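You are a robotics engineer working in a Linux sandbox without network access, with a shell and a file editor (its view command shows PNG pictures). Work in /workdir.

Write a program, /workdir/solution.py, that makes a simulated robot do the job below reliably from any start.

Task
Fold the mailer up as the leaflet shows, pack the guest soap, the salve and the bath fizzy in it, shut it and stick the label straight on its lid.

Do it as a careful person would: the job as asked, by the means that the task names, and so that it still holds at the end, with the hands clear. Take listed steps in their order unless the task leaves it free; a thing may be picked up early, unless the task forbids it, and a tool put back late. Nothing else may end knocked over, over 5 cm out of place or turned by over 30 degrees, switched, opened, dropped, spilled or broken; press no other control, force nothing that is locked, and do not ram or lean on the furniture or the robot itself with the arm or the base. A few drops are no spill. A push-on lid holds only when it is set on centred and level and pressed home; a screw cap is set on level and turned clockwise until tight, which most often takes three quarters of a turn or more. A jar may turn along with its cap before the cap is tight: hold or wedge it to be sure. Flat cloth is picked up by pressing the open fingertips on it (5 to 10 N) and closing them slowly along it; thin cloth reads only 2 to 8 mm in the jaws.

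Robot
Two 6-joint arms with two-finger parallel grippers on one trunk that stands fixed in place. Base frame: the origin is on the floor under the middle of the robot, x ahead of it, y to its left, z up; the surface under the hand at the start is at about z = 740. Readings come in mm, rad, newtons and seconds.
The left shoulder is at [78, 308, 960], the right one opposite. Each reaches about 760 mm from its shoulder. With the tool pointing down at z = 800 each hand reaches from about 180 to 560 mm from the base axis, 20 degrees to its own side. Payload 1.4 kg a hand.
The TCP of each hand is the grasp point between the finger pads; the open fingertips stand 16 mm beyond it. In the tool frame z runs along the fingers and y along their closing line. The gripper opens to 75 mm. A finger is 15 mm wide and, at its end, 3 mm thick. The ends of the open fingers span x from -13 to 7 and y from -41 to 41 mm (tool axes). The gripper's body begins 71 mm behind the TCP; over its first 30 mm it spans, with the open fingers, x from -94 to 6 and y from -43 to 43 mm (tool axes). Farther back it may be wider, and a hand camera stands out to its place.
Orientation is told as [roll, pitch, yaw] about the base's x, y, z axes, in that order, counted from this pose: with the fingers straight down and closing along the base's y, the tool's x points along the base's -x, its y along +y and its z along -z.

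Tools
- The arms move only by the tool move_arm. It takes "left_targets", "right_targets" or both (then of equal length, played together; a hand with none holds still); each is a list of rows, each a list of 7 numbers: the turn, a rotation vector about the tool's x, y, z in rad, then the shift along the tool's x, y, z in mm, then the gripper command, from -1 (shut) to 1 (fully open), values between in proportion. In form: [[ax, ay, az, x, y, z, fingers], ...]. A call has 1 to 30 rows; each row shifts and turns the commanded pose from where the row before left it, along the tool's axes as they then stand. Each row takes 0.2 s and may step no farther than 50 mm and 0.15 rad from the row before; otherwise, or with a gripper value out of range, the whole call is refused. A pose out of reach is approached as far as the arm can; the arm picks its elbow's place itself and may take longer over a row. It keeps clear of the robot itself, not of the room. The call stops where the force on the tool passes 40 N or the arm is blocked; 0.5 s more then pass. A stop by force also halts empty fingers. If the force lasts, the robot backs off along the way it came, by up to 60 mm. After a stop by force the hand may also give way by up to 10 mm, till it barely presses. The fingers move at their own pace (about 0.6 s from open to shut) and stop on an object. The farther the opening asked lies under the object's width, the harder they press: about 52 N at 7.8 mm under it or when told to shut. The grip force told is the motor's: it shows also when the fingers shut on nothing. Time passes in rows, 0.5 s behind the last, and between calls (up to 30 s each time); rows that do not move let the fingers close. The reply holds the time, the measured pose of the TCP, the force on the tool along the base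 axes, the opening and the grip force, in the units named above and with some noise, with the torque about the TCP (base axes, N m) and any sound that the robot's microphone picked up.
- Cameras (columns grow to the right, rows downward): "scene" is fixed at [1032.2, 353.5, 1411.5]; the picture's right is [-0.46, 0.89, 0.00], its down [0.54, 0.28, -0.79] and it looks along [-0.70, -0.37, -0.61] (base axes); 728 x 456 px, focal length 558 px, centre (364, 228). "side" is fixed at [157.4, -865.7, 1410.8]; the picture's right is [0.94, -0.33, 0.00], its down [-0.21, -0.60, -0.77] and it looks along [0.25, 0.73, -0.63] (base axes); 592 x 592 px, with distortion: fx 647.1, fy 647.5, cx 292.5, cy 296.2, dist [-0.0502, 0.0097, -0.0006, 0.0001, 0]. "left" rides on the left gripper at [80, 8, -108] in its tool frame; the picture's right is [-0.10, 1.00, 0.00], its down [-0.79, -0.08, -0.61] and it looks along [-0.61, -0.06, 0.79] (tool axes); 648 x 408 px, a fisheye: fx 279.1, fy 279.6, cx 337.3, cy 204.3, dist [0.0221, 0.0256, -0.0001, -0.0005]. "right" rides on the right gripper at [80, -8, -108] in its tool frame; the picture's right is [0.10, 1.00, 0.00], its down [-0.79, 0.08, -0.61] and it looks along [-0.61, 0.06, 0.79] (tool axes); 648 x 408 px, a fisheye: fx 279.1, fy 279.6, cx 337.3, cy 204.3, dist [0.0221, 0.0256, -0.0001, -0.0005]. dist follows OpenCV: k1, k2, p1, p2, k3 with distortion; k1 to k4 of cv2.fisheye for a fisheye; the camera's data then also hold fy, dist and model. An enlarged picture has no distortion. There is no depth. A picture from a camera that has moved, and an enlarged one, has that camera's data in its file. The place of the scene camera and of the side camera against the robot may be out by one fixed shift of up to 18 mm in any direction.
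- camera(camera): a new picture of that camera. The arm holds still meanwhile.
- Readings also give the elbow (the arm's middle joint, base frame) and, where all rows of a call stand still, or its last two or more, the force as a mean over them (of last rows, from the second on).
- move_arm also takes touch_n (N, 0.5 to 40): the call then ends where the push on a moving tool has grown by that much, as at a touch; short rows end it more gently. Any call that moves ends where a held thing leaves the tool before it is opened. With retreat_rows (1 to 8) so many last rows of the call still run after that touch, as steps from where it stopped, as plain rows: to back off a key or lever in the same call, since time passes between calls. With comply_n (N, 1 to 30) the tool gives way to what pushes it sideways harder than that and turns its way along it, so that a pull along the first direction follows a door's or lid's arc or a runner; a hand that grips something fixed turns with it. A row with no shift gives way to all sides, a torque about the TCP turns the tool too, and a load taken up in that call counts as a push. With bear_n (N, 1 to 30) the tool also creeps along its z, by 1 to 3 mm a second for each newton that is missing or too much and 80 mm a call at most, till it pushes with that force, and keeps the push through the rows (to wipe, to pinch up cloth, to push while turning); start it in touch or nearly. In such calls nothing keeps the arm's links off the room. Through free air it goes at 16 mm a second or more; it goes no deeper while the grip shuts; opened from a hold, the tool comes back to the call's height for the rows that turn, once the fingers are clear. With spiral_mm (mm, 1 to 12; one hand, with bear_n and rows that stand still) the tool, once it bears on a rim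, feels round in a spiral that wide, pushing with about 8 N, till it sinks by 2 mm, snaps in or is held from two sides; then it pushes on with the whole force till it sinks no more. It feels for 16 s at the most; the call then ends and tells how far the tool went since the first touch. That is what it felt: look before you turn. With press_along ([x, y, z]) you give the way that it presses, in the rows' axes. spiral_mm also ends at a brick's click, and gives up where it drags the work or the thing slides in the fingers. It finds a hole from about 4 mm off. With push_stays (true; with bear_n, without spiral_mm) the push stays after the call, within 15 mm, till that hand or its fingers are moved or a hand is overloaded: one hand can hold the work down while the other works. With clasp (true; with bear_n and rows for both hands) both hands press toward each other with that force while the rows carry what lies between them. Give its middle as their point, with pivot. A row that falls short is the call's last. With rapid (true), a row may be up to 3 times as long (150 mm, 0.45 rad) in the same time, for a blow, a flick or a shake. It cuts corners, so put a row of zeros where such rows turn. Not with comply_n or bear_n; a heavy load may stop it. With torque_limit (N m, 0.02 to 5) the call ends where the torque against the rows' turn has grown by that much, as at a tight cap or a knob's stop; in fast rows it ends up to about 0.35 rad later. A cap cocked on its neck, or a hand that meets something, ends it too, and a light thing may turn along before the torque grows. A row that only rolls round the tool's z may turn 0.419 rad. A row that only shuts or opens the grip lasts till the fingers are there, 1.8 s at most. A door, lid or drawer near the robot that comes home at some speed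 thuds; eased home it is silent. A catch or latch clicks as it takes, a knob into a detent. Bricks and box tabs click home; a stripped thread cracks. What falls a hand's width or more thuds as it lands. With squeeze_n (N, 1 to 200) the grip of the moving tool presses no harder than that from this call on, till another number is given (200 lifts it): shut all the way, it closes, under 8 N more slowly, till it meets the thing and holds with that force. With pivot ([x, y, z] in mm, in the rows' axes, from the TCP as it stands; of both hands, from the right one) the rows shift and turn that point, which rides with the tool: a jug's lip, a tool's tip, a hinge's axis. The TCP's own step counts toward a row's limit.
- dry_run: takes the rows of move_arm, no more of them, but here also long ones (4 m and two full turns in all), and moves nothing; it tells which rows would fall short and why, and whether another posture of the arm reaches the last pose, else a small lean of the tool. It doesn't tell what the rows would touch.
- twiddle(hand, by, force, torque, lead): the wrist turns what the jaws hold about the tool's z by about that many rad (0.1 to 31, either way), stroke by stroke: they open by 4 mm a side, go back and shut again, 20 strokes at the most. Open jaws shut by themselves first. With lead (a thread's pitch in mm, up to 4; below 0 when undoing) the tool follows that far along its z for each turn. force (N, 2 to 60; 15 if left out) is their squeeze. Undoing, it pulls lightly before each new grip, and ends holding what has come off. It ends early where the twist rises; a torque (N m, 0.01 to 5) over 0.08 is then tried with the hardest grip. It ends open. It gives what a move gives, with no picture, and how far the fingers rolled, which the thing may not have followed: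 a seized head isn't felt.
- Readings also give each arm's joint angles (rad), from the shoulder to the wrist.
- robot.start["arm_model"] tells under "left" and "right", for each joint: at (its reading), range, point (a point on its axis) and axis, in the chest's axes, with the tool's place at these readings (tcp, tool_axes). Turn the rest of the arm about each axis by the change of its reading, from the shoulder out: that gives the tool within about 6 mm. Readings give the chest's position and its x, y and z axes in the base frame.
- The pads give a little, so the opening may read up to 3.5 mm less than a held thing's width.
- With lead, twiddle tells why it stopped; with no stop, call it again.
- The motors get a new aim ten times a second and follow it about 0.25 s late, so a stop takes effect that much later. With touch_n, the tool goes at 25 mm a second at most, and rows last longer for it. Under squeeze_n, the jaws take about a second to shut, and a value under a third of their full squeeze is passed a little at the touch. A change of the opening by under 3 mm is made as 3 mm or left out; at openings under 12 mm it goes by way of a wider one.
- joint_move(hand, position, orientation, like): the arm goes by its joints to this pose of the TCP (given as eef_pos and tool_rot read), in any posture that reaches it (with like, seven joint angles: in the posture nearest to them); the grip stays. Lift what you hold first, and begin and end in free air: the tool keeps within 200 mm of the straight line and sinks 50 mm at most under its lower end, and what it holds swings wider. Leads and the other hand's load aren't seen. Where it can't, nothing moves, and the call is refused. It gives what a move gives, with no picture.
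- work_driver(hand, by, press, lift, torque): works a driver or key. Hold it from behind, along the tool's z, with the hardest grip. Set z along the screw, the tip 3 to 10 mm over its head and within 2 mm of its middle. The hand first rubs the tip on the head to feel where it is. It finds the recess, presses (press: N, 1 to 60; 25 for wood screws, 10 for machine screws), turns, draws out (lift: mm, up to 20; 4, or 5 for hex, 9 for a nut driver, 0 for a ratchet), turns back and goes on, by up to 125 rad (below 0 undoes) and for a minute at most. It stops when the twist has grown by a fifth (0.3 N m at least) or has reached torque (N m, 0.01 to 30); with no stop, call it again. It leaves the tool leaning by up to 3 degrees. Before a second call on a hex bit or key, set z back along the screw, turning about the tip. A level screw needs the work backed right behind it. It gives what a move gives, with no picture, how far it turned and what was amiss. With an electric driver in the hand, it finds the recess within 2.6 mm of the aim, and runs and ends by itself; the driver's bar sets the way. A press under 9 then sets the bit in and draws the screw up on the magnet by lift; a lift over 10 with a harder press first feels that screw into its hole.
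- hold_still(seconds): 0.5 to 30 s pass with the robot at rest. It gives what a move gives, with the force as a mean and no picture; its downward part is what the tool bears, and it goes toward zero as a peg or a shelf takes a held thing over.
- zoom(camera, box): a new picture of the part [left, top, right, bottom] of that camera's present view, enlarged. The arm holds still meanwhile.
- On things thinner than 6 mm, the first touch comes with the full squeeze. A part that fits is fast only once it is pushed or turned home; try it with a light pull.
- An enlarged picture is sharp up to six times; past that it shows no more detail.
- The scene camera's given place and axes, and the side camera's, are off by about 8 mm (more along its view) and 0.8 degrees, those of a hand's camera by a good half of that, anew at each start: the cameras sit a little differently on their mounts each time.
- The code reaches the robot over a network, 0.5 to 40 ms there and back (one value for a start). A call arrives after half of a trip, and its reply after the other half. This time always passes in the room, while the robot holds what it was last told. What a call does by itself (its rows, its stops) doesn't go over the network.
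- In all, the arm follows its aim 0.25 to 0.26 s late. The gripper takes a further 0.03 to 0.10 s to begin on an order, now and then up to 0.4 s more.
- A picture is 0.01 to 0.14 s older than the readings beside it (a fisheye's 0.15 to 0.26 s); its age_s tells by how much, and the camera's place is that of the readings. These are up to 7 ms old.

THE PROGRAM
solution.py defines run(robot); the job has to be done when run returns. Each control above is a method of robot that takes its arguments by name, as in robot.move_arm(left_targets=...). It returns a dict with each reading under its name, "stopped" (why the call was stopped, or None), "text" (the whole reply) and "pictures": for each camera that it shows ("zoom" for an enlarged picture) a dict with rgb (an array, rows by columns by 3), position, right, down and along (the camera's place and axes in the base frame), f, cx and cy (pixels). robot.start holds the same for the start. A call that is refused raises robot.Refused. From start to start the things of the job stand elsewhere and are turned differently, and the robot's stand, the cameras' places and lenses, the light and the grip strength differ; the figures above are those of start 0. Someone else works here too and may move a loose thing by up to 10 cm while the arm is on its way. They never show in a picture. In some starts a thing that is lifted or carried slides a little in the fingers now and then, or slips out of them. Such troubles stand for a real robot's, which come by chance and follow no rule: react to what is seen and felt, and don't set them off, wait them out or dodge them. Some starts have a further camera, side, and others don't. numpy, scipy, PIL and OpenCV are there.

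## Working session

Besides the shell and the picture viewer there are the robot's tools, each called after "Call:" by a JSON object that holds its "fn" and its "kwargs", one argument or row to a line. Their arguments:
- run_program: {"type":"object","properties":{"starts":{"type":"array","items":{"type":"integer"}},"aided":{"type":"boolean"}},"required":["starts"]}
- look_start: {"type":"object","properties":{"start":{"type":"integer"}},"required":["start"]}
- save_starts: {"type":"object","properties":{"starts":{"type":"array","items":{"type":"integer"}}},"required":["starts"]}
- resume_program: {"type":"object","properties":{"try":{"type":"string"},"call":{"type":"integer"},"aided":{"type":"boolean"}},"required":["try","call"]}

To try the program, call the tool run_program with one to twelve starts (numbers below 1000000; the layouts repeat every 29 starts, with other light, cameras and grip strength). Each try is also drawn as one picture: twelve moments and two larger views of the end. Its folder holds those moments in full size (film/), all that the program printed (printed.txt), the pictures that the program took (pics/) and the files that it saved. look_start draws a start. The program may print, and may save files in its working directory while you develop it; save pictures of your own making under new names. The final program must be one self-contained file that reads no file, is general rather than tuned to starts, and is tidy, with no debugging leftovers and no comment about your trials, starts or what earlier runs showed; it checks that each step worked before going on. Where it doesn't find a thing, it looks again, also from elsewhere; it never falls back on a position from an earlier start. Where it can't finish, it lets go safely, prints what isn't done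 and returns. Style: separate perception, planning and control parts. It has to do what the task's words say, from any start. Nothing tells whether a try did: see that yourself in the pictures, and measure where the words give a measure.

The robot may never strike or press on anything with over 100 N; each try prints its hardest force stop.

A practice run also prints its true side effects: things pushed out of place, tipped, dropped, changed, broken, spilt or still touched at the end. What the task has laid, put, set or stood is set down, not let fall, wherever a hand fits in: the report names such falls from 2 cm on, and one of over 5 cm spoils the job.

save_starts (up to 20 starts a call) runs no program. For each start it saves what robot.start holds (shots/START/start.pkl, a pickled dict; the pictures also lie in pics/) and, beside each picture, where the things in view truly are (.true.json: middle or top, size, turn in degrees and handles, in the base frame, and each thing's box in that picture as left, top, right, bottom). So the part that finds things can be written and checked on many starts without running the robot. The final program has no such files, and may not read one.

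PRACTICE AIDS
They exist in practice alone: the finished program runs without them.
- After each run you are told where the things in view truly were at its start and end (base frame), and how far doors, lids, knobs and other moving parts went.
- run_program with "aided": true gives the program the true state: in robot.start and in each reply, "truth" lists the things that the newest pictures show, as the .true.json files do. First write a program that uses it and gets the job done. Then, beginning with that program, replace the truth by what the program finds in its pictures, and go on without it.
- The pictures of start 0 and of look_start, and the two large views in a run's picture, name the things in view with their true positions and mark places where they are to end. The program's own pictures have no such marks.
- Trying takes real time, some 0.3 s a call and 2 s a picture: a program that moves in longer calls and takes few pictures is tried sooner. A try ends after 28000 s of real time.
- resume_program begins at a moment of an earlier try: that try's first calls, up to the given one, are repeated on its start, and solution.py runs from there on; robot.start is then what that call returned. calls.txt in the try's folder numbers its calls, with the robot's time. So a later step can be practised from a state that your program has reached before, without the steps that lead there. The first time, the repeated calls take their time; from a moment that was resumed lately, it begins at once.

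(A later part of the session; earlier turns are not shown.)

View /workdir/tmp/m.png

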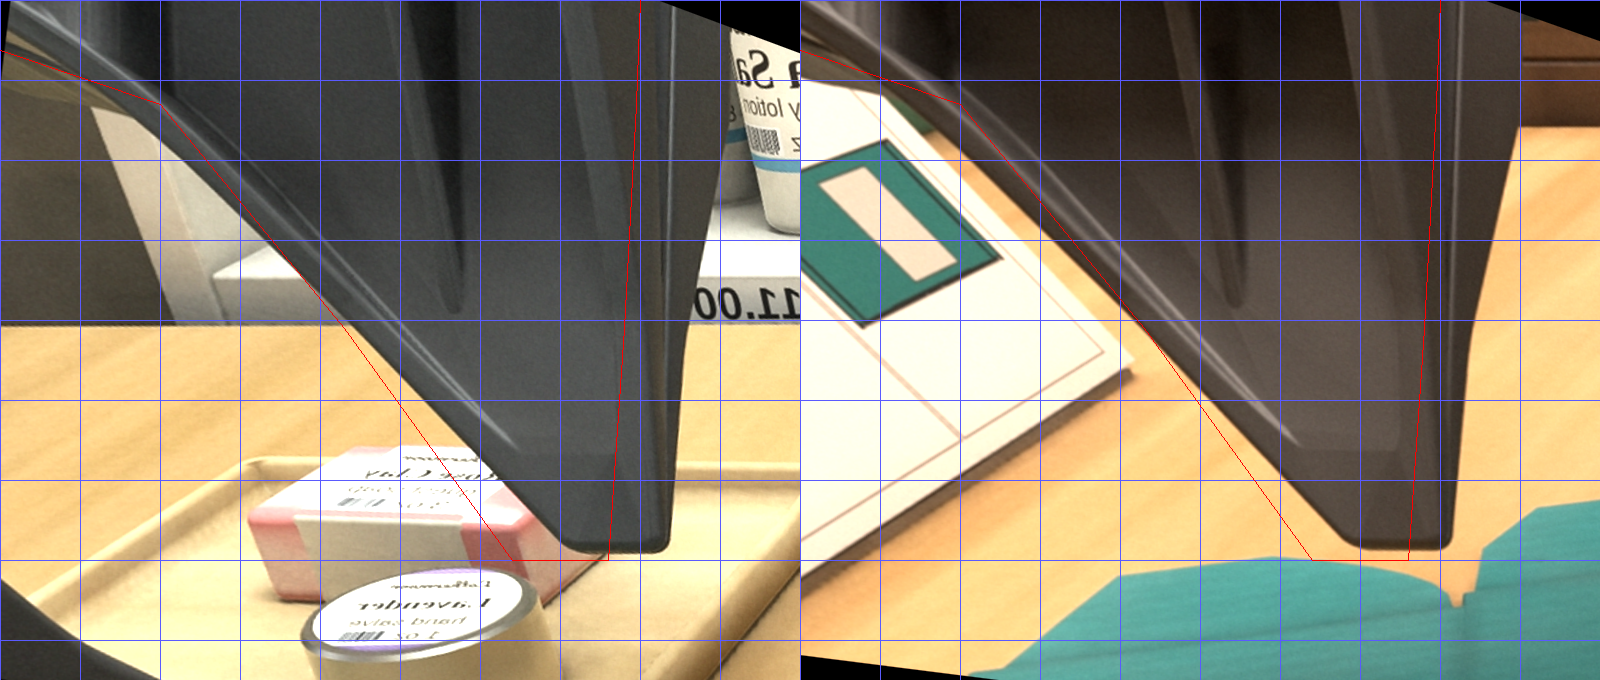

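```bash
cd /workdir && cp -r src tmp/src_ctx11
python - <<'EOF'
def rep(f,*pairs):
    s=open(f).read()
    for a,b in zip(pairs[::2],pairs[1::2]):
        assert a in s,(f,a); s=s.replace(a,b)
    open(f,'w').write(s)
open('rep.py','w').write('''def rep(f,*pairs):
    s=open(f).read()
    for a,b in zip(pairs[::2],pairs[1::2]):
        assert a in s,(f,a); s=s.replace(a,b)
    open(f,'w').write(s)
def cut(f,a,b,new):
    s=open(f).read(); i=s.index(a); j=s.index(b,i+1) if b else len(s); open(f,'w').write(s[:i]+new+s[j:])
''')
rep('src/20_arm.py','''TIP_FROM_TCP = np.array([-5.0, 0.0, 16.0])''','''TIP_FROM_TCP = np.array([0.0, 0.0, 16.0])
TIP_CORNER = np.array([5.6, 0.0, -0.4])    # the outermost point of the shut fingers, as their camera sees them''',
'def calibrate(models, sightings, blank):','def calibrate(models, sightings, tip_rays, blank):',
'''        return np.r_[np.ravel(rows) / 0.4, x[3:]]''','''        rows += [300 * (unit(apply(inverse(models[hand].camera_on(np.eye(4))), TIP_CORNER)) - ray)
                 for hand, ray in tip_rays.items()]
        return np.r_[np.ravel(rows) / 0.4, x[3:]]''')
rep('src/42_room.py','''HAND_BALLS = np.array([(91, -8, -131, 21), (45, -8, -135, 8), (-45, 0, -58, 14), (-39, 0, -135, 30),
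                       (-39, 0, -175, 34), *((x, y, -92, 14) for x in (-79, -39, 1) for y in (-33, 33))])
FINGER_BALLS = np.array([(0, 0, -5, 6), (-4, 0, -18, 11), (0, 4, -38, 10), (-22, 4, -38, 10), (0, 10, -62, 14),
                         (-36, 8, -60, 14), (-70, 10, -74, 14)])''','''HAND_BALLS = np.array([(86, -8, -131, 21), (40, -8, -135, 8), (-50, 0, -58, 14), (-44, 0, -135, 30),
                       (-44, 0, -175, 34), *((x, y, -92, 14) for x in (-84, -44, -4) for y in (-33, 33))])
FINGER_BALLS = np.array([(0, 0, -5, 6), (-6, 0, -18, 11), (-4, 4, -38, 10), (-29, 4, -38, 10), (-6, 10, -62, 14),
                         (-42, 8, -60, 14), (-75, 10, -74, 14)])''','max(450,','max(410,')
rep('src/20_arm.py','apply(tip, (-39, 0, -116))','apply(tip, (-44, 0, -116))')
rep('src/46_goods.py','[(0, -6, 6, 2.5), (29, -27, 8, 7.5), (57, -50, 9.5, 19), (70, -89, 10, 24)]','[(0, -6, 6, 2.5), (29, -34, 6, 7.5), (57, -61, 6, 19), (70, -94, 6, 24)]')
rep('src/45_folds.py','pose((17, 0, 15))','pose((22, 0, 15))','Waypoint((95, 8, 8), -90','Waypoint((95, 4, 6), -90',
 '(163 + reach, -18, 0)), -90, (lean, -21), opening,\n                        finger=-RIGHTWARD)','(163 + reach, -22, 0)), -90, (lean, -21), opening,\n                        finger=-RIGHTWARD)',
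 'opening, reach=33)','opening, reach=35)','lead(89, 120, 18, 40, 34), lead(90, 140, 5, 33, 37)','lead(89, 120, 18, 40, 36), lead(90, 140, 5, 33, 39)',
 'Waypoint((x, -18, z), -90','Waypoint((x, -22, z), -90','((74, 22, -5, 29), (80, 24, -2, 22), (86, 26, 1, 15), (90, 26, 2, DOUBLE_WALL))','((74, 20, -5, 29), (80, 22, -2, 22), (86, 24, 1, 15), (90, 24, 2, DOUBLE_WALL))',
 'Waypoint((94.5, -18, 24)','Waypoint((94.5, -22, 22)','Waypoint((92, -8, 61)','Waypoint((95, -10, 61)')
rep('src/30_view.py','def teal_borders','''def fingertip_ray(views, mount):
    """The direction in which a hand's camera sees the corner of its shut fingers, which are dark in every picture."""
    view = views[0]
    window = view.pixels(apply(view.pose @ inverse(mount), TIP_CORNER)) + np.mgrid[-30:30:0.25, -30:30:0.25].T
    brightest = np.max([sample(view.rgb[..., 1], window) for view in views], 0)
    dark = window[brightest < np.percentile(brightest, (3, 75)).mean()]
    top = dark[:, 1].min()
    return view.local_rays((dark[dark[:, 1] < top + 3, 0].mean(), top))[0]


def teal_borders''')
EOF
cat > tmp/c4.py <<'EOF'
from c3 import *
S5=pose((5,0,0)); D={}
for s in (0,2,7,9,17,18):
    j=ck(f'runs/074_start{s}/ck_survey.pkl'); M=j.rig.models; V=[v for v in views(s) if v.cam in HANDS][2:]
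    for m in M.values(): m.mount=inverse(S5)@m.mount
    sg=[(h,r@S5,seen) for h,r,seen in j.sightings]
    for v in V: v.read=M[v.cam].read_pose(v.tips[v.cam][0]@S5)
    rays={h:fingertip_ray([v for v in V if v.tag=='survey '+h],M[h].mount) for h in HANDS}
    D[s]=(j,sg,rays,[v for v in V if 'survey' not in v.tag],V)
SP=ArmModel.SPREAD.copy()
def test(tag,spread={},tips=True,show=False):
    ArmModel.SPREAD=SP.copy()
    for k,x in spread.items(): ArmModel.SPREAD[list(k) if isinstance(k,tuple) else k]=x
    R=[];E=[];T=[];P=[]
    for s,(j,sg,rays,V,_) in D.items():
        M=j.rig.models; box,rms=calibrate(M,sg,rays if tips else {},j.box); R.append(rms); G=box@inverse(L[s]['box']); P+=[M[h].errors for h in HANDS]
        T+=[147*(unit(apply(inverse(M[h].camera_on(np.eye(4))),TIP_CORNER))-rays[h])[:2] for h in HANDS]
        TG={n:on_table(*p[:2],y)@pose((0,0,5)) for n,(p,y) in L[s]['goods'].items()}|{'label':L[s]['label']}; e=[]
        for v in V:
            v.pose=M[v.cam].camera_on(M[v.cam].true_pose(v.read)); n=v.tag[6:] if 'hover' in v.tag else 'label' if v.cam=='right' else 'bath fizzy'
            e.append(err(fit_thing([v],n,G@TG[n]),TG[n],G,1))
        E+=e
        if show: print('  ',s,e)
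    print(tag,np.round(R,2).tolist(),'thing rms',np.sqrt(np.mean(np.square(E),0)).round(2).tolist(),'tip',np.mean(T,0),np.std(T,0))
    if show: print(np.mean(P,0).round(2).reshape(5,6).tolist(),'\n',np.std(P,0).round(2).reshape(5,6).tolist())
if __name__=='__main__':
    test('no tips',tips=False); test('tips',show=True); test('no tilt',{(21,22,23):.02},show=True)
    ims=[]
    for s,i in((7,17),(17,6)):
        j,sg,_,_,V=D[s]; h,r,seen=sg[i]; v=min([v for v in V if v.cam==h],key=lambda v:separation(v.read,r)[0]); v.pose=seen; im=v.rgb.copy()
        for p in PANELS.values(): cv2.polylines(im,[np.round(v.pixels(rim(p.outline,3))*16).astype(np.int32)],True,(255,0,0),1,shift=4)
        ims.append(im)
    montage(ims,2,800)
EOF
./py tmp/c4.py
```

```text
no tips [0.33, 0.32, 0.56, 0.32, 0.68, 0.3] thing rms [16.85, 6.22] tip [0.  0.6] [0.4 1.1]
   0 [[-2.0, 0.9], [23.6, -5.8], [-3.6, 0.7], [0.0, 0.0], [-2.1, 2.9]]
   2 [[3.7, -1.7], [21.4, -11.6], [4.2, -0.6], [3.8, -1.6], [3.9, 0.5]]
   7 [[3.6, -4.7], [80.3, -10.6], [15.9, -4.4], [4.0, -3.1], [7.3, -3.5]]
   9 [[-1.1, 0.9], [12.6, 3.1], [0.0, 0.0], [-2.5, -0.9], [-2.0, -0.1]]
   17 [[-0.9, 2.5], [16.9, -17.5], [0.7, 0.7], [0.8, 0.6], [1.9, 3.8]]
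   18 [[-5.4, 2.7], [24.9, -8.0], [-7.1, 0.9], [-4.0, 0.9], [-6.9, 1.7]]
tips [0.34, 0.33, 0.65, 0.32, 0.73, 0.31] thing rms [17.42, 5.08] tip [0.  0.1] [0.1 0.2]
[[-0.03, -0.01, 0.18, 0.46, -0.1, 0.57], [0.0, 0.04, 0.03, 0.35, -0.02, -0.0], [0.0, -0.0, 0.0, 0.11, 0.11, 0.0], [-0.0, -0.23, -2.09, -0.1, -0.49, -0.02], [-0.45, -0.26, 1.93, 0.09, -0.03, -0.01]] 
 [[0.18, 0.49, 0.46, 2.63, 1.29, 2.69], [0.0, 0.02, 0.05, 0.11, 0.16, 0.0], [0.0, 0.0, 0.0, 0.07, 0.08, 0.0], [5.86, 1.58, 2.15, 0.19, 0.28, 0.11], [2.12, 2.46, 4.94, 0.28, 0.28, 0.28]]
   0 [[-4.1, 3.9], [18.1, -3.4], [-3.8, 3.7], [-0.9, 1.1], [-3.2, 4.9]]
   2 [[4.5, -0.4], [22.9, -8.9], [3.8, 0.7], [4.4, -0.8], [3.2, 0.4]]
   7 [[0.0, 0.0], [42.9, -23.9], [11.7, 0.3], [0.0, 0.0], [3.9, -1.3]]
   9 [[-4.2, 2.8], [10.0, -1.4], [-3.8, 2.1], [-2.0, 1.1], [-4.1, 0.8]]
   17 [[-1.2, 4.3], [12.4, -18.2], [0.7, 0.7], [0.4, 2.8], [1.7, 5.6]]
   18 [[-7.0, 4.0], [24.5, -8.9], [-7.7, 2.2], [-6.2, 1.0], [-8.2, 2.3]]
no tilt [0.43, 0.38, 0.68, 0.37, 0.79, 0.34] thing rms [11.66, 6.41] tip [-0.   0.1] [0.1 0.2]
[[-0.1, -0.36, -0.13, 0.34, 0.21, 0.72], [0.0, 0.05, 0.1, 0.3, -0.1, 0.0], [0.0, -0.0, -0.0, 0.11, 0.02, 0.0], [-0.0, -0.03, -1.29, -0.01, -0.01, -0.0], [-0.49, -0.17, 1.66, 0.12, -0.01, -0.03]] 
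 [[0.28, 0.44, 0.39, 2.69, 1.23, 2.7], [0.0, 0.02, 0.06, 0.14, 0.19, 0.0], [0.0, 0.0, 0.0, 0.07, 0.08, 0.0], [5.8, 1.57, 2.44, 0.01, 0.0, 0.0], [2.14, 2.45, 4.86, 0.28, 0.21, 0.31]]
```

View /workdir/tmp/m.png

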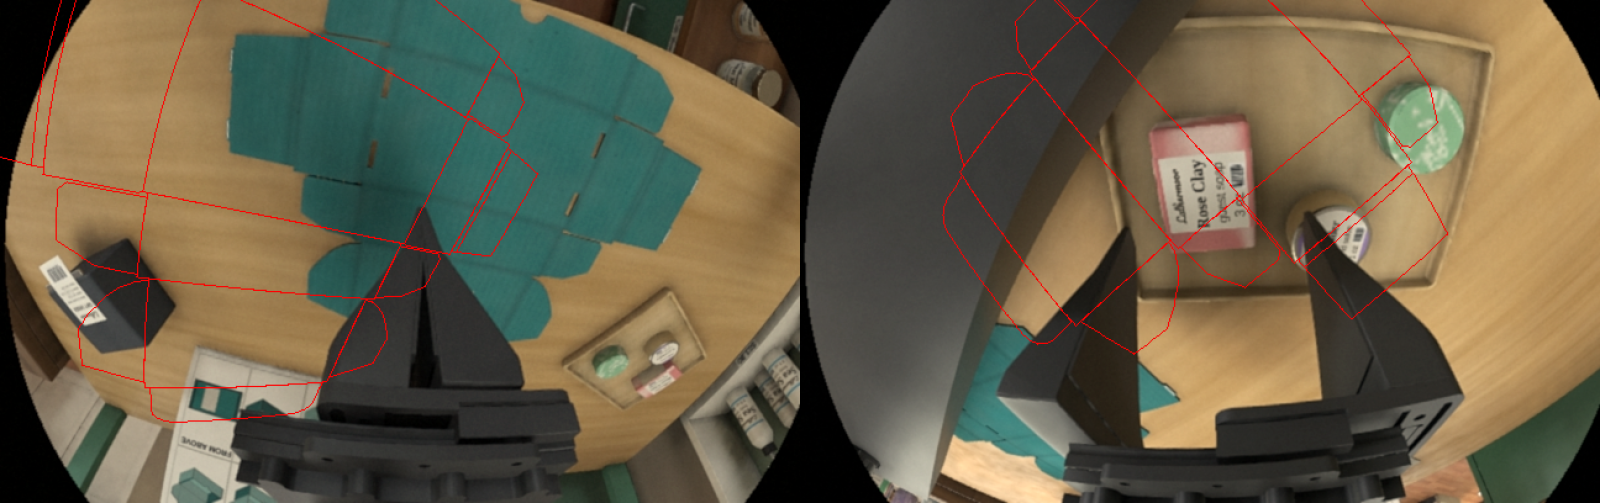

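```bash
cd /workdir && python - <<'EOF'
from rep import *
rep('tmp/c4.py',"{'label':L[s]['label']}","{'label':L[s]['label']@pose((0,0,75))}","separation(v.read,r)[0]","separation(v.pose,j.box@seen)[0]","test('tips',show=True); test('no tilt',{(21,22,23):.02},show=True)","test('tips'); test('no tilt',{(21,22,23):.02}); test('play',{(13,14):.2},show=True); test('camera',{26:7,22:.8})")
EOF
./py tmp/c4.py
```

```text
no tips [0.33, 0.32, 0.56, 0.32, 0.68, 0.3] thing rms [4.61, 2.56] tip [0.  0.6] [0.4 1.1]
tips [0.34, 0.33, 0.65, 0.32, 0.73, 0.31] thing rms [4.5, 2.25] tip [0.  0.1] [0.1 0.2]
no tilt [0.43, 0.38, 0.68, 0.37, 0.79, 0.34] thing rms [4.26, 2.52] tip [-0.   0.1] [0.1 0.2]
   0 [[-2.0, 0.9], [3.3, 1.4], [-3.6, 0.7], [-2.0, 0.1], [-2.1, 2.9]]
   2 [[3.7, -1.7], [0.9, -1.3], [4.0, 0.1], [3.5, -2.0], [3.9, 0.5]]
   7 [[4.0, -4.9], [3.0, -5.2], [15.9, -4.4], [2.8, -2.1], [7.3, -3.5]]
   9 [[-1.1, 0.9], [2.3, 1.0], [0.0, 0.0], [-2.5, -0.9], [-2.0, -0.6]]
   17 [[-0.9, 2.5], [-0.6, 0.8], [0.7, 0.7], [0.8, 0.6], [1.9, 3.8]]
   18 [[-5.4, 2.7], [1.8, -0.8], [-7.1, 0.9], [-4.0, 0.9], [-6.9, 1.7]]
play [0.34, 0.33, 0.65, 0.32, 0.73, 0.31] thing rms [4.48, 2.2] tip [0.  0.1] [0.1 0.2]
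[[-0.03, -0.01, 0.17, 0.46, -0.1, 0.57], [-0.0, 0.04, 0.03, 0.35, -0.02, -0.0], [-0.0, -0.0, 0.01, 0.11, 0.11, -0.0], [-0.0, -0.23, -2.09, -0.1, -0.49, -0.02], [-0.45, -0.26, 1.93, 0.09, -0.03, -0.01]] 
 [[0.18, 0.48, 0.44, 2.63, 1.29, 2.69], [0.0, 0.02, 0.05, 0.11, 0.16, 0.0], [0.0, 0.02, 0.02, 0.07, 0.08, 0.0], [5.86, 1.58, 2.15, 0.19, 0.28, 0.11], [2.12, 2.46, 4.94, 0.28, 0.28, 0.28]]
camera [0.34, 0.32, 0.64, 0.32, 0.73, 0.31] thing rms [4.54, 2.32] tip [0.  0.1] [0.1 0.2]
```

View /workdir/tmp/m.png

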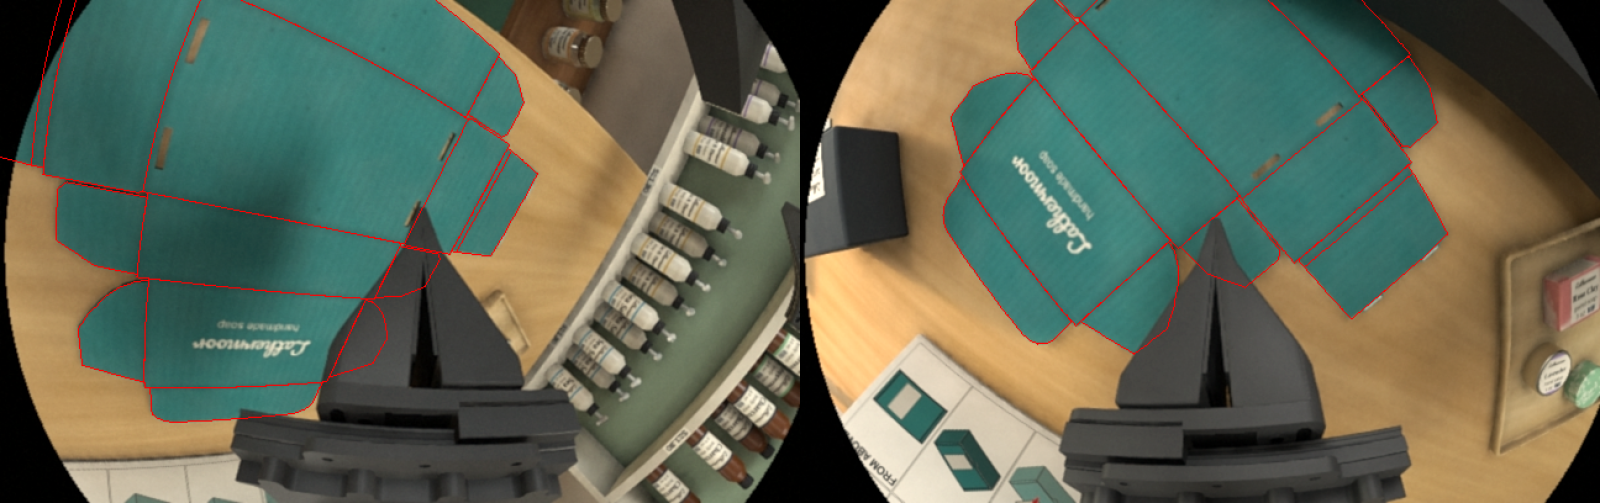

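```bash
cd /workdir && cat > tmp/c7.py <<'EOF'
from c4 import *
np.set_printoptions(precision=2)
import scipy.optimize as so
lib.least_squares=lambda f,x,**k: so.least_squares(f,so.least_squares(f,x,**k).x,loss='cauchy',f_scale=1,max_nfev=30)
for s in (7,17):
    j,sg,rays,_,V=D[s]; M=j.rig.models; box,rms=calibrate(M,sg,rays,j.box); print(s)
    for h,r,seen in sg:
        if h!=('right' if s==7 else 'left'): continue
        m=M[h]; t=box@seen@inverse(m.camera_on(np.eye(4))); q=joint_angles(h,r)
        nom=as_right(h,arm_chain(q)[0])
        print(h[0],np.degrees(q).round(),gravity_torques(q)[1:].round(1),np.degrees(joint_angles(h,t)-joint_angles(h,m.true_pose(r))),(t-m.true_pose(r))[:3,3].round(1))
EOF
./py tmp/c7.py
```

```text
7
r [27. 44. 61. 75. 90. 27.] [10.7  5.1  0.2  0.   0. ] [ 0.23 -0.46  0.85 -0.61  0.02  0.16] [-1.3  1.2 -0.5]
r [ 9. 39. 90. 43. 51. 13.] [ 9.9  4.8  0.4  0.2 -0. ] [ 0.07 -0.13  0.06 -0.04  0.16  0.1 ] [-0.1  0.2  0.3]
r [ 13.  19. 116.  26.  58. -41.] [ 7.4  4.8  0.7  0.2 -0. ] [-0.1  -0.04  0.12 -0.15 -0.17 -0.01] [ 0.  -0.1  0. ]
r [ 34.  43.  70.  70.  76. -76.] [10.5  4.9  0.2  0.1 -0. ] [ 0.02  0.08 -0.12  0.06  0.03  0.04] [ 0.1  0.1 -0.1]
r [ 39.  47.  70.  73. 102. -10.] [10.7  4.7 -0.  -0.1 -0. ] [-0.17  0.37 -0.41  0.07 -0.13  0.12] [ 1.1  0.1 -1.1]
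r [ 35.  35.  86.  38. 104.  23.] [10.   5.3  0.7 -0.1 -0. ] [-0.09 -0.    0.23 -0.24 -0.24 -0.26] [-0.2 -0.3 -1. ]
r [ 12.  29. 100.  38.  78.  63.] [ 8.9  4.9  0.5  0.1 -0. ] [-0.32  0.04  0.03  0.05  0.07 -0.14] [ 0.4 -2.4 -0.5]
r [ 9. 47. 74. 76. 68. 36.] [10.4  4.4 -0.2  0.1 -0. ] [ 0.09 -0.11  0.3  -0.13 -0.03 -0.  ] [-1.   0.4 -0.3]
r [24. 52. 63. 62. 59.  6.] [11.5  5.1  0.3  0.2 -0. ] [ 0.2  -0.81  1.8  -0.84 -0.05  0.04] [-4.3 -0.1 -1. ]
17
l [56. 40. 68. 72. 90. 56.] [10.3  5.1  0.2  0.  -0. ] [ 0.12  0.28 -0.57  0.21 -0.09  0.11] [-0.2 -1.8  0.4]
l [46. 41. 88. 20. 64. 54.] [10.6  5.3  0.9  0.1  0. ] [ 0.05  0.02 -0.2   0.21  0.04 -0.02] [-0.1 -0.4  0.5]
l [ 55.  29. 102.  14.  79.  -1.] [ 9.3  5.3  1.   0.1 -0. ] [-0.01  0.09  0.13 -0.24 -0.02  0.08] [-0.  0. -1.]
l [ 63.  51.  55.  69.  77. -46.] [11.6  5.2  0.3  0.1  0. ] [ 0.04 -0.19  0.38 -0.3   0.13  0.17] [-0.1  0.1 -0.2]
l [ 64.  56.  48.  64. 112.  51.] [12.1  5.3  0.5 -0.1  0. ] [-0.09 -0.14  0.3  -0.3  -0.11 -0.01] [ 0.4 -0.  -0.2]
l [ 50.  38.  85.  39.  88. 100.] [10.3  5.2  0.7  0.   0. ] [ 0.18  0.05 -0.01  0.03  0.24  0.1 ] [-0.7 -0.3 -0.5]
l [47. 64. 43. 73. 62. 77.] [12.4  5.1  0.2  0.2  0. ] [ 0.62 -1.85  3.58 -1.96 -0.04  0.44] [-6.7 -1.   0.2]
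l [53. 59. 50. 52. 64. 38.] [12.5  5.5  0.7  0.2 -0. ] [-0.05 -0.03  0.14  0.03  0.15  0.09] [ 0.4  0.9 -0.6]
```

```bash
cd /workdir && cat > tmp/c8.py <<'EOF'
from c4 import *
test('loose joints',{(0,1,2):5},show=True); test('no base',{(0,1,2):5,(18,19,20):.3,(21,22,23):.03},show=True);test('no shift',{(0,1,2):5,(18,19,20):.3})
EOF
sed -i "s/if show: print('  ',s,e)/if show: print('  ',s,e,place_of(box)-place_of(L[s]['box']))/" tmp/c4.py; ./py tmp/c8.py
```

```text
   0 [[-2.1, 0.9], [4.0, 1.7], [-3.6, 1.1], [-1.5, 0.0], [-2.2, 2.9]] [11.  10.5  1.4]
   2 [[3.9, -1.3], [0.9, -1.3], [4.5, -0.2], [3.2, -2.4], [4.1, 0.9]] [-11.9  -3.5  -0.6]
   7 [[3.5, -4.7], [3.4, -5.0], [16.3, -4.9], [3.1, -2.5], [7.4, -4.3]] [-17.7  -6.6  -0.3]
   9 [[-1.0, 0.4], [2.8, 0.9], [0.0, 0.0], [-3.0, 0.1], [-1.9, -1.1]] [ 3.  -2.  -0.4]
   17 [[-1.3, 2.9], [0.0, 0.0], [0.3, 0.4], [0.8, 0.6], [1.5, 3.5]] [-4.4  1.7  1.4]
   18 [[-5.4, 2.7], [1.8, -0.8], [-6.6, 0.7], [-4.2, 0.5], [-5.9, 1.3]] [ 2.8  4.2 -0.1]
loose joints [0.34, 0.33, 0.64, 0.32, 0.73, 0.31] thing rms [4.52, 2.26] tip [0.  0.1] [0.1 0.2]
[[-0.05, -0.02, 0.2, 0.46, -0.1, 0.57], [-0.0, 0.04, 0.02, 0.35, -0.02, 0.0], [-0.0, 0.0, 0.0, 0.11, 0.11, 0.0], [0.0, -0.31, -2.1, -0.1, -0.49, -0.0], [-0.44, -0.25, 1.93, 0.09, -0.03, -0.0]] 
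 [[0.93, 0.71, 0.62, 2.62, 1.29, 2.69], [0.0, 0.02, 0.07, 0.12, 0.16, 0.0], [0.0, 0.0, 0.0, 0.07, 0.08, 0.0], [1.46, 1.53, 2.23, 0.2, 0.29, 0.01], [2.12, 2.46, 4.93, 0.28, 0.28, 0.28]]
   0 [[-2.3, 3.9], [1.3, 2.1], [-1.5, 3.9], [0.0, 2.0], [-2.3, 4.9]] [12.7 11.8  1.8]
   2 [[3.6, 0.0], [-3.1, -1.4], [3.0, 1.2], [1.6, -1.2], [2.9, 1.7]] [-11.6  -6.   -1. ]
   7 [[0.0, 0.0], [-0.0, -7.2], [10.4, 0.9], [-1.9, 0.9], [3.3, -0.4]] [-15.6  -7.8  -0.5]
   9 [[-5.2, 2.7], [1.2, 0.7], [-3.8, 2.1], [-4.0, 1.1], [-4.1, 0.7]] [ 3.7 -1.9 -0.4]
   17 [[-1.3, 4.3], [-2.4, -1.7], [0.7, 0.7], [0.3, 2.8], [0.9, 5.6]] [-3.7  2.   1.5]
   18 [[-4.3, 3.9], [3.2, -1.4], [-5.7, 2.0], [-3.6, 1.8], [-5.8, 2.9]] [ 2.3  4.2 -0.1]
no base [0.44, 0.39, 0.71, 0.38, 0.79, 0.37] thing rms [3.52, 2.78] tip [-0.   0.2] [0.1 0.3]
[[-0.14, -0.07, -0.23, 0.22, 0.2, 0.7], [-0.0, 0.03, 0.11, 0.24, -0.09, -0.0], [0.0, -0.0, -0.0, 0.13, 0.03, 0.0], [0.0, -0.04, -0.03, -0.02, -0.01, -0.0], [-0.5, -0.24, 1.7, 0.12, -0.0, -0.04]] 
 [[1.19, 0.74, 0.64, 2.5, 1.23, 2.7], [0.0, 0.03, 0.08, 0.16, 0.2, 0.0], [0.0, 0.0, 0.0, 0.07, 0.08, 0.0], [0.0, 0.2, 0.05, 0.02, 0.01, 0.0], [2.1, 2.47, 4.89, 0.28, 0.22, 0.29]]
no shift [0.35, 0.35, 0.68, 0.33, 0.73, 0.33] thing rms [3.98, 2.13] tip [0.  0.2] [0.  0.3]
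```

```bash
cd /workdir && cat > tmp/c9.py <<'EOF'
from c4 import *
import json
print({tuple(t['size']) for s in range(20) for t in (lambda d:d if isinstance(d,list) else d['things'])(json.load(open(glob.glob(f'shots/{s}/pics/*right*.true.json')[0]))) if t['name']=='mailer'})
print([pickle.load(open(f'shots/{s}/start.pkl','rb'))['chest position'] for s in (0,7,17)])
tot={}
for s,(j,sg,rays,_,V) in D.items():
    M=j.rig.models; box,rms=calibrate(M,sg,rays,j.box)
    x0=np.r_[place_of(box),*[M[h].errors/SP for h in HANDS]]; Q=[joint_angles(h,r) for h,r,_ in sg]; T=[gravity_torques(q) for q in Q]
    def res(x,extra=None,hand=None):
        for h,e in zip(HANDS,x[3:].reshape(2,-1)): M[h].errors=e*SP
        B=on_table(*x[:3]); rows=[]
        for i,((h,_,seen),q,t) in enumerate(zip(sg,Q,T)):
            dq=np.zeros(6); sh=np.zeros(3); seen=seen.copy()
            if h==hand:
                k,n=extra; _,P,A=arm_chain(q)
                if k=='gain': dq[n]=.01*q[n]
                if k=='sq': dq[n]=.01*q[n]**2
                if k=='dir': dq[n]=.003*np.sign(q[n]-(Q[i-1] if i and sg[i-1][0]==h else joint_angles(h,rest_pose(h)))[n])
                if k=='len': sh=unit(P[n]-P[n-1])*(1,SIDE[h],1)
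                if k=='scale' and n<3: seen[n,3]*=1.01
            g=inverse(B@seen)@M[h].camera_on(pose(sh)@M[h].tip_at(q+dq,t)); rows+=[apply(g,(0,0,150))-(0,0,150),150*rotation_vector(g[:3,:3])]
        rows+=[300*(unit(apply(inverse(M[h].camera_on(np.eye(4))),TIP_CORNER))-r) for h,r in rays.items()]
        return np.r_[np.ravel(rows)/.4,x[3:]]
    r0=res(x0); J=np.array([(res(x0+e*1e-3)-r0)*1e3 for e in np.eye(len(x0))]).T
    def chi(J): d=np.linalg.lstsq(J,-r0,rcond=None)[0]; return ((r0+J@d)**2).sum(),d[-2:].round(1).tolist()
    c=[(round(chi(JJ:=np.c_[J,np.array([res(x0,(k,n),h)-r0 for h in HANDS]).T])[0]),k,n,chi(JJ)[1]) for k in('gain','sq','dir','len','scale') for n in range(6)]
    print(s,round(chi(J)[0]),sorted(c)[:5])
EOF
./py tmp/c9.py
```

```text
{(196.0, 113.0, 3.0)}
[[-0.0, 0.0, 960.1], [-0.1, -0.1, 959.9], [-0.0, 0.1, 960.1]]
0 94 [(60, 'dir', 0, [-0.6, -0.4]), (65, 'gain', 0, [-1.8, -0.5]), (68, 'len', 1, [-9.5, -1.9]), (68, 'sq', 0, [-1.0, -0.6]), (78, 'dir', 4, [1.3, 0.0])]
2 78 [(58, 'sq', 0, [-0.8, -1.5]), (67, 'gain', 0, [-1.1, -0.2]), (68, 'len', 1, [-5.7, -0.6]), (70, 'dir', 0, [-0.3, -0.2]), (71, 'dir', 4, [0.5, 0.7])]
7 301 [(243, 'len', 2, [-3.3, -7.4]), (263, 'len', 0, [4.5, 7.0]), (264, 'len', 1, [-5.8, -6.6]), (266, 'sq', 0, [-0.7, -1.8]), (276, 'gain', 0, [-0.9, -1.0])]
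9 89 [(79, 'dir', 0, [-0.2, -0.4]), (80, 'scale', 0, [-0.8, 0.6]), (84, 'len', 4, [-0.7, -3.0]), (85, 'dir', 4, [0.2, -0.6]), (85, 'scale', 1, [0.7, -0.2])]
17 336 [(254, 'dir', 0, [-1.0, -0.7]), (266, 'scale', 1, [3.4, -0.4]), (277, 'gain', 0, [-2.6, -0.5]), (286, 'sq', 0, [-1.3, -0.2]), (287, 'dir', 3, [1.9, -0.2])]
18 88 [(76, 'dir', 0, [-0.3, -0.3]), (76, 'sq', 0, [-0.8, -0.3]), (77, 'gain', 0, [-1.1, -0.1]), (78, 'len', 1, [-4.8, -2.2]), (79, 'dir', 4, [0.7, 0.7])]
```

```bash
cd /workdir && cat > tmp/c10.py <<'EOF'
from c4 import *
import json
for s in (7,17):
    j,sg,rays,_,V=D[s]; M=j.rig.models
    P=[(f,json.load(open(f))) for f in sorted(glob.glob(f'runs/074_start{s}/pics/*.json')) if 'true' not in f]
    print([min(round(float(np.linalg.norm((r@M[h].mount)[:3,3]-d['position'])),1) for f,d in P) for h,r,_ in sg])
    REC=pickle.load(open(f'runs/074_start{s}/rec.pkl','rb'))
    for h,r,_ in sg:
        c=min(REC,key=lambda c:separation(c[2]@S5,r)[0])
        if h==('right' if s==7 else 'left'): print('  after move->after wait',(r-c[2]@S5)[:3,3],'cmd->read',(r-c[1]@S5)[:3,3],c[3])
print(P[5][1].keys())
EOF
./py tmp/c10.py
```

```text
[0.5, 0.4, 0.1, 0.3, 0.4, 0.2, 0.2, 0.4, 0.2, 0.3, 0.1, 0.4, 0.1, 0.2, 0.2, 0.4, 0.2, 0.4]
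  after move->after wait [-1.  -0.1  0.1] cmd->read [ 1.   3.6 -0.5] [-9.6 -5.5 -1.8]
  after move->after wait [-0.6  0.1 -0.8] cmd->read [-1.4  0.  -1.6] [ 7.2  1.3 -1.8]
  after move->after wait [-0.4 -0.1 -0.6] cmd->read [-2.2  0.3 -2.1] [ 6.8  0.4 -1.5]
  after move->after wait [-0.1  0.2 -0.1] cmd->read [-0.3  0.7  0.4] [-1.5 -1.2 -1.2]
  after move->after wait [-0.1  0.   0.1] cmd->read [0.7 0.5 0.1] [-2.3 -3.4 -0.3]
  after move->after wait [ 0.  -0.1  0. ] cmd->read [-2.   0.2 -2.1] [ 3.3  2.8 -1.5]
  after move->after wait [ 0.  -0.1  0. ] cmd->read [ 0.2  1.  -1.7] [ 5.8  1.3 -1.3]
  after move->after wait [-0.  -0.  -0.1] cmd->read [ 1.4  0.7 -1. ] [-3.9  0.  -1.7]
  after move->after wait [-0.2 -0.1 -0.2] cmd->read [ 0.2 -0.   0.7] [ 7.1  2.8 -0.4]
[0.5, 0.5, 0.6, 0.7, 0.3, 0.2, 0.5, 0.4, 0.4, 0.3, 0.5, 0.3, 0.3, 0.1, 0.3, 0.1, 0.3]
  after move->after wait [-0.1 -0.2  0. ] cmd->read [-0.4  0.   1. ] [-4.6  7.3 -1. ]
  after move->after wait [-0.   0.  -0.1] cmd->read [0.6 1.  0.8] [ 2.  -1.   2.2]
  after move->after wait [-0.2 -0.1 -0.1] cmd->read [-1.1 -0.1 -1.9] [ 5.1 -5.5 -1. ]
  after move->after wait [ 0.3 -0.2  0.3] cmd->read [-0.6 -0.6  0.7] [-4.7 10.2 -1. ]
  after move->after wait [ 0.1 -0.4  0.1] cmd->read [-0.7 -1.1  0.6] [-3.9 11.8 -1.2]
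  after move->after wait [0.3 0.2 0. ] cmd->read [-0.3  1.4 -1.9] [-1.1  0.2 -1.5]
  after move->after wait [-0.1 -0.2  0.1] cmd->read [-0.3 -0.1  0.1] [-8.6  7.8 -0.4]
  after move->after wait [-0.2  0.  -0.2] cmd->read [-2.   0.9 -0.5] [ 8.6 -9.8  0.5]
dict_keys(['position', 'right', 'down', 'along', 'f', 'cx', 'cy', 'fy', 'dist', 'model', 'age_s'])
```

```bash
cd /workdir && cat > tmp/c11.py <<'EOF'
from c4 import *
for s,H in ((7,'right'),(17,'left')):
    j,sg,rays,_,V=D[s]; M=j.rig.models
    for h,r,seen in sg:
        if h!=H: continue
        v=min([v for v in V if v.cam==h],key=lambda v:separation(v.pose,j.box@seen)[0]); B=teal_borders(v); f0=v.focal.copy(); c0=v.centre.copy()
        def mis(x):
            v.focal=f0*(1+x[6]/100); v.centre=c0+x[7:]; cam=seen@pose(x[:3],rotation(x[3:6]/200)); d=v.local_rays(B)@cam[:3,:3].T; rg=(3-cam[2,3])/np.minimum(d[:,2],-.05)
            return OUTLINE.distance(cam[:3,3]+d*rg[:,None])*np.median(rg)/rg
        e0=mis(np.zeros(9)); x=least_squares(mis,np.zeros(9),loss='cauchy',f_scale=.4).x; e=mis(x); v.focal=f0; v.centre=c0
        again=locate_camera(v,j.box)
        print(s,len(B),(abs(e0)<1.2).mean().round(2),np.median(abs(e0)).round(2),np.median(abs(e)).round(2),x,(again-seen)[:3,3])
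EOF
./py tmp/c11.py
```

```text
7 854 0.92 0.24 0.21 [-2.4  0.7 -4.8 -1.4 -1.6  0.2  1.4 -4.2  2.4] [0.1 0.1 0. ]
7 815 0.94 0.22 0.17 [ 0.1  1.4 -3.2 -1.6  2.   0.4  1.2  2.6  3.4] [-0.  0.  0.]
7 679 0.94 0.24 0.24 [ 0.1  0.1 -0.6  0.1 -0.4 -0.   0.2 -0.6 -0.1] [ 0. -0.  0.]
7 500 0.94 0.18 0.19 [ 3.2  1.1 -0.7 -2.   2.5 -0.4  0.2  6.2  3.7] [-0.  0.  0.]
7 725 0.97 0.17 0.16 [ 0.1 -0.6 -0.8  0.5 -0.1  0.   0.3 -0.1 -1.2] [ 0. -0.  0.]
7 728 0.92 0.23 0.21 [-0.1  0.6 -2.4 -1.1 -0.   0.   0.7 -0.2  1.9] [0. 0. 0.]
7 704 0.95 0.19 0.16 [-0.6  1.3 -0.8 -2.1  0.3  0.4  0.2 -0.   3.9] [ 0. -0.  0.]
7 748 0.92 0.24 0.23 [-1.4  0.  -4.  -0.3  1.   0.1  1.3 -0.1  0.4] [-0.   0.   0.1]
7 661 0.96 0.2 0.16 [ 1.1 -1.  -3.1  0.1  2.9 -0.2  0.9  4.9 -1.3] [0. 0. 0.]
17 734 0.97 0.18 0.17 [ 0.2  0.3  0.6 -0.8  0.6 -0.2 -0.2  0.9  1.3] [ 0. -0.  0.]
17 624 0.97 0.12 0.12 [ 0.4  0.1  0.4 -1.1  2.2  0.3 -0.2  3.4  1.6] [-0. -0. -0.]
17 629 0.87 0.3 0.2 [-0.2  1.1 -3.3 -1.6 -2.7 -0.4  0.9 -4.   2.9] [-0.3 -0.4  1. ]
17 783 0.99 0.17 0.16 [-1.2 -0.6 -2.   0.7 -2.5 -0.3  0.7 -4.9 -1.8] [-0.  0.  0.]
17 689 0.97 0.17 0.16 [-0.2  0.4  0.2 -0.6 -0.9 -0.2 -0.1 -1.5  1.3] [-0. -0.  0.]
17 786 0.96 0.17 0.14 [ 1.3  1.1  0.8 -1.6  3.6  0.4 -0.3  6.5  3.4] [ 0.1 -0.1 -0. ]
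17 745 0.96 0.18 0.15 [ 0.7  1.   1.  -1.8  1.9 -0.  -0.3  3.2  3.2] [-0.   0.1  0.1]
17 667 0.97 0.17 0.13 [ 1.   0.3 -2.3 -0.4  1.1  0.   1.   2.7  0.9] [0.  0.  0.1]
```

```bash
cd /workdir && cat > tmp/c12.py <<'EOF'
from c4 import *
for s in (7,17,0):
    j,sg,rays,_,V=D[s]; M=j.rig.models
    for H in HANDS:
        print(s,H,[((L[s]['box']@seen@inverse(M[h].camera_on(np.eye(4)))@pose((0,0,-16)))-r@pose((0,0,-16)))[:3,3].round().astype(int).tolist() for h,r,seen in sg if h==H])
    print([ (t['centre'],t['yaw']) for t in V[-1].truth+V[0].truth if t['name']=='mailer'],place_of(L[s]['box']))
EOF
./py tmp/c12.py
```

```text
7 left [[2, 6, -1], [1, 5, -1], [-2, 9, -5], [0, 12, -3], [2, 10, -2], [0, 9, -7], [1, 8, -4], [5, 5, 1], [2, 9, -1]]
7 right [[1, -9, 1], [4, -4, 0], [2, -5, -5], [5, -10, -1], [8, -11, 3], [3, -14, -7], [0, -7, -5], [5, -3, 6], [1, -9, -1]]
[([421.0, -43.0, 741.0], -95.0), ([421.0, -43.0, 741.0], -95.0)] [421. -43. -95.]
17 left [[10, 15, -4], [9, 15, -13], [9, 19, -15], [11, 20, -6], [12, 20, -10], [8, 17, -13], [4, 13, -7], [11, 18, -12]]
17 right [[-1, 1, -2], [2, 2, 0], [3, 5, 1], [2, 4, -3], [0, 0, -5], [-1, 2, -3], [-1, 3, 0], [2, 2, -1], [1, 1, -1]]
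[([214.0, -201.0, 741.0], -112.0), ([214.0, -201.0, 741.0], -112.0)] [ 214. -201. -112.]
0 left [[4, 6, -2], [3, 5, -10], [5, 6, -7], [6, 5, -3], [5, 8, -4], [1, 7, -8], [1, 5, -6], [5, 7, -9]]
0 right [[-1, 6, -2], [-1, -4, -2], [-1, -4, 3], [-2, 4, 0], [-4, 9, -6], [-2, 7, 6], [1, -3, 3], [1, -2, -8], [-1, 1, -3]]
[([312.0, -195.0, 741.0], -70.0), ([312.0, -195.0, 741.0], -70.0)] [ 312. -195.  -70.]
```

```bash
cd /workdir && cat > exp/e47.py <<'EOF'
def run(robot):
    job=self=begin(robot); rig=job.rig; S5=pose((5,0,0))
    for h in HANDS: rig.command[h]=rig.command[h]@S5; rig.models[h].mount=inverse(S5)@rig.models[h].mount
    h='left'; m=rig.models[h]; P=[m.true_pose(r@S5) for k,r,_ in job.sightings if k==h][5:8]
    for p in [blend(P[0],P[1],s) for s in np.linspace(0,1,6)]+[blend(P[1],P[2],s) for s in(.25,.5,.75,1,0)]:
        job.travel({h:p}); rig.wait(); v=rig.look(h); seen=locate_camera(v,job.box); q=joint_angles(h,rig.read(h))
        t=job.box@seen@inverse(m.camera_on(np.eye(4)))
        say((t-rig.tip(h))[:3,3],np.degrees(q).round(),np.degrees(rig.readings[h+'_joint angles']).round())
EOF
python build.py exp/e47.py runs/074_start17/ck_survey.pkl
```

```text
resume at call 66
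```

Call:
{"fn": "resume_program", "kwargs": {
  "try": "074_start17",
  "call": 66,
  "aided": true
}}

```text
start 17: the program ran to its end; ended at 109 s after 33 calls; force stops 0; side effects: none; picture: runs/076_start17/film.png
truly, at the start (base frame, mm): mailer middle [214.0, -201.0, 741.0], turned -112.0 degrees; guest soap middle [220.0, 176.0, 757.0], turned 135.0 degrees; mailer inside top [217.0, -203.0, 743.0], turned -112.0 degrees; salve middle [294.0, 199.0, 756.0], turned 127.0 degrees; bath fizzy middle [284.0, 279.0, 756.0], turned -48.0 degrees; label middle [432.0, -520.0, 815.0], turned -56.0 degrees; mailer left inner wall middle [285.0, -24.0, 741.0], turned to 0.0 degrees (shut 90.0, open 0.0); mailer left wall top middle [273.0, -53.0, 741.0], turned to 0.0 degrees (shut 90.0, open 0.0); mailer left outer wall middle [261.0, -83.0, 741.0], turned to -0.0 degrees (shut 90.0, open 0.0); mailer left front ear middle [180.0, -59.0, 741.0], turned to -0.0 degrees (shut 90.0, open 0.0); mailer back wall middle [293.0, -233.0, 741.0], turned to -0.0 degrees (shut 90.0, open 0.0); gift order tray middle [261.0, 213.0, 747.0], turned 132.0 degrees; mailer lid middle [371.0, -265.0, 741.0], turned to -0.0 degrees (shut 90.0, open 0.0); mailer right back ear middle [247.0, -344.0, 741.0], turned to 0.0 degrees (shut 90.0, open 0.0); mailer left back ear middle [337.0, -122.0, 741.0], turned to 0.0 degrees (shut 90.0, open 0.0); mailer right lid wing middle [331.0, -366.0, 741.0], turned to 0.0 degrees (shut 90.0, open 0.0)
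truly, at the end (base frame, mm): mailer middle [214.0, -201.0, 741.0], turned -112.0 degrees; guest soap middle [220.0, 176.0, 757.0], turned 135.0 degrees; mailer inside top [217.0, -203.0, 743.0], turned -112.0 degrees; salve middle [294.0, 199.0, 756.0], turned 127.0 degrees; bath fizzy middle [284.0, 279.0, 756.0], turned -48.0 degrees; label middle [432.0, -520.0, 815.0], turned -56.0 degrees; mailer left back ear middle [337.0, -122.0, 741.0], turned to 0.0 degrees (shut 90.0, open 0.0); mailer left outer wall middle [261.0, -83.0, 741.0], turned to -0.0 degrees (shut 90.0, open 0.0); mailer left wall top middle [273.0, -53.0, 741.0], turned to 0.0 degrees (shut 90.0, open 0.0); mailer left lid wing middle [412.0, -165.0, 741.0], turned to 0.0 degrees (shut 90.0, open 0.0); mailer back wall middle [293.0, -233.0, 741.0], turned to -0.0 degrees (shut 90.0, open 0.0); mailer left inner wall middle [285.0, -24.0, 741.0], turned to 0.0 degrees (shut 90.0, open 0.0); mailer lid middle [371.0, -265.0, 741.0], turned to -0.0 degrees (shut 90.0, open 0.0); mailer left front ear middle [180.0, -59.0, 741.0], turned to -0.0 degrees (shut 90.0, open 0.0); mailer front wall middle [135.0, -170.0, 741.0], turned to 0.0 degrees (shut 90.0, open 0.0); mailer tuck flap middle [445.0, -295.0, 741.0], turned to -0.0 degrees (shut 90.0, open 0.0)
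truly, parts that move: mailer left inner wall turns from 90 (shut) to 0 (open) degrees: 0 at the start, 0 to 0 on the way, 0 at the end; mailer left wall top turns from 90 (shut) to 0 (open) degrees: 0 at the start, 0 to 0 on the way, 0 at the end; mailer left outer wall turns from 90 (shut) to 0 (open) degrees: -0 at the start, -0 to -0 on the way, -0 at the end; mailer left front ear turns from 90 (shut) to 0 (open) degrees: -0 at the start, -0 to -0 on the way, -0 at the end; mailer back wall turns from 90 (shut) to 0 (open) degrees: -0 at the start, -0 to -0 on the way, -0 at the end; mailer lid turns from 90 (shut) to 0 (open) degrees: -0 at the start, -0 to -0 on the way, -0 at the end; mailer right back ear turns from 90 (shut) to 0 (open) degrees: 0 at the start, 0 to 0 on the way, 0 at the end; mailer left back ear turns from 90 (shut) to 0 (open) degrees: 0 at the start, 0 to 0 on the way, 0 at the end
```

```bash
cd /workdir && ./last.sh
```

```text
runs/076_start17 13:34
[-0.4 -0.   0.4] [ 50.  38.  85.  39.  89. 100.] [ 50.  38.   0.  85.  39.  89. 100.]
[-0.4 -0.4  0.3] [49. 41. 79. 44. 83. 96.] [49. 41.  0. 79. 44. 83. 96.]
[-0.3 -0.1  0.1] [48. 45. 74. 49. 77. 92.] [48. 45.  0. 74. 49. 77. 92.]
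[-0.3 -0.3  0.1] [47. 49. 66. 55. 72. 87.] [47. 49.  0. 66. 55. 72. 87.]
[ 0.  -0.1 -0.1] [47. 55. 57. 62. 67. 83.] [47. 55.  0. 57. 62. 67. 83.]
[-3.7 -0.1 -0.2] [47. 63. 43. 73. 63. 77.] [47. 63.  0. 43. 73. 62. 77.]
[-3.   0.5 -0.4] [48. 63. 43. 69. 63. 68.] [48. 63.  0. 43. 69. 63. 68.]
[-2.1  0.3  0.2] [50. 62. 44. 64. 64. 58.] [50. 62.  0. 44. 64. 64. 58.]
[ 0.1  0.9 -0.5] [52. 61. 46. 58. 64. 49.] [52. 61.  0. 46. 58. 64. 49.]
[ 0.9  0.9 -0.7] [53. 59. 50. 52. 64. 39.] [53. 59.  0. 50. 51. 65. 39.]
[-5.2 -0.9 -0.2] [47. 63. 43. 73. 62. 77.] [47. 63.  0. 43. 73. 62. 77.]
```

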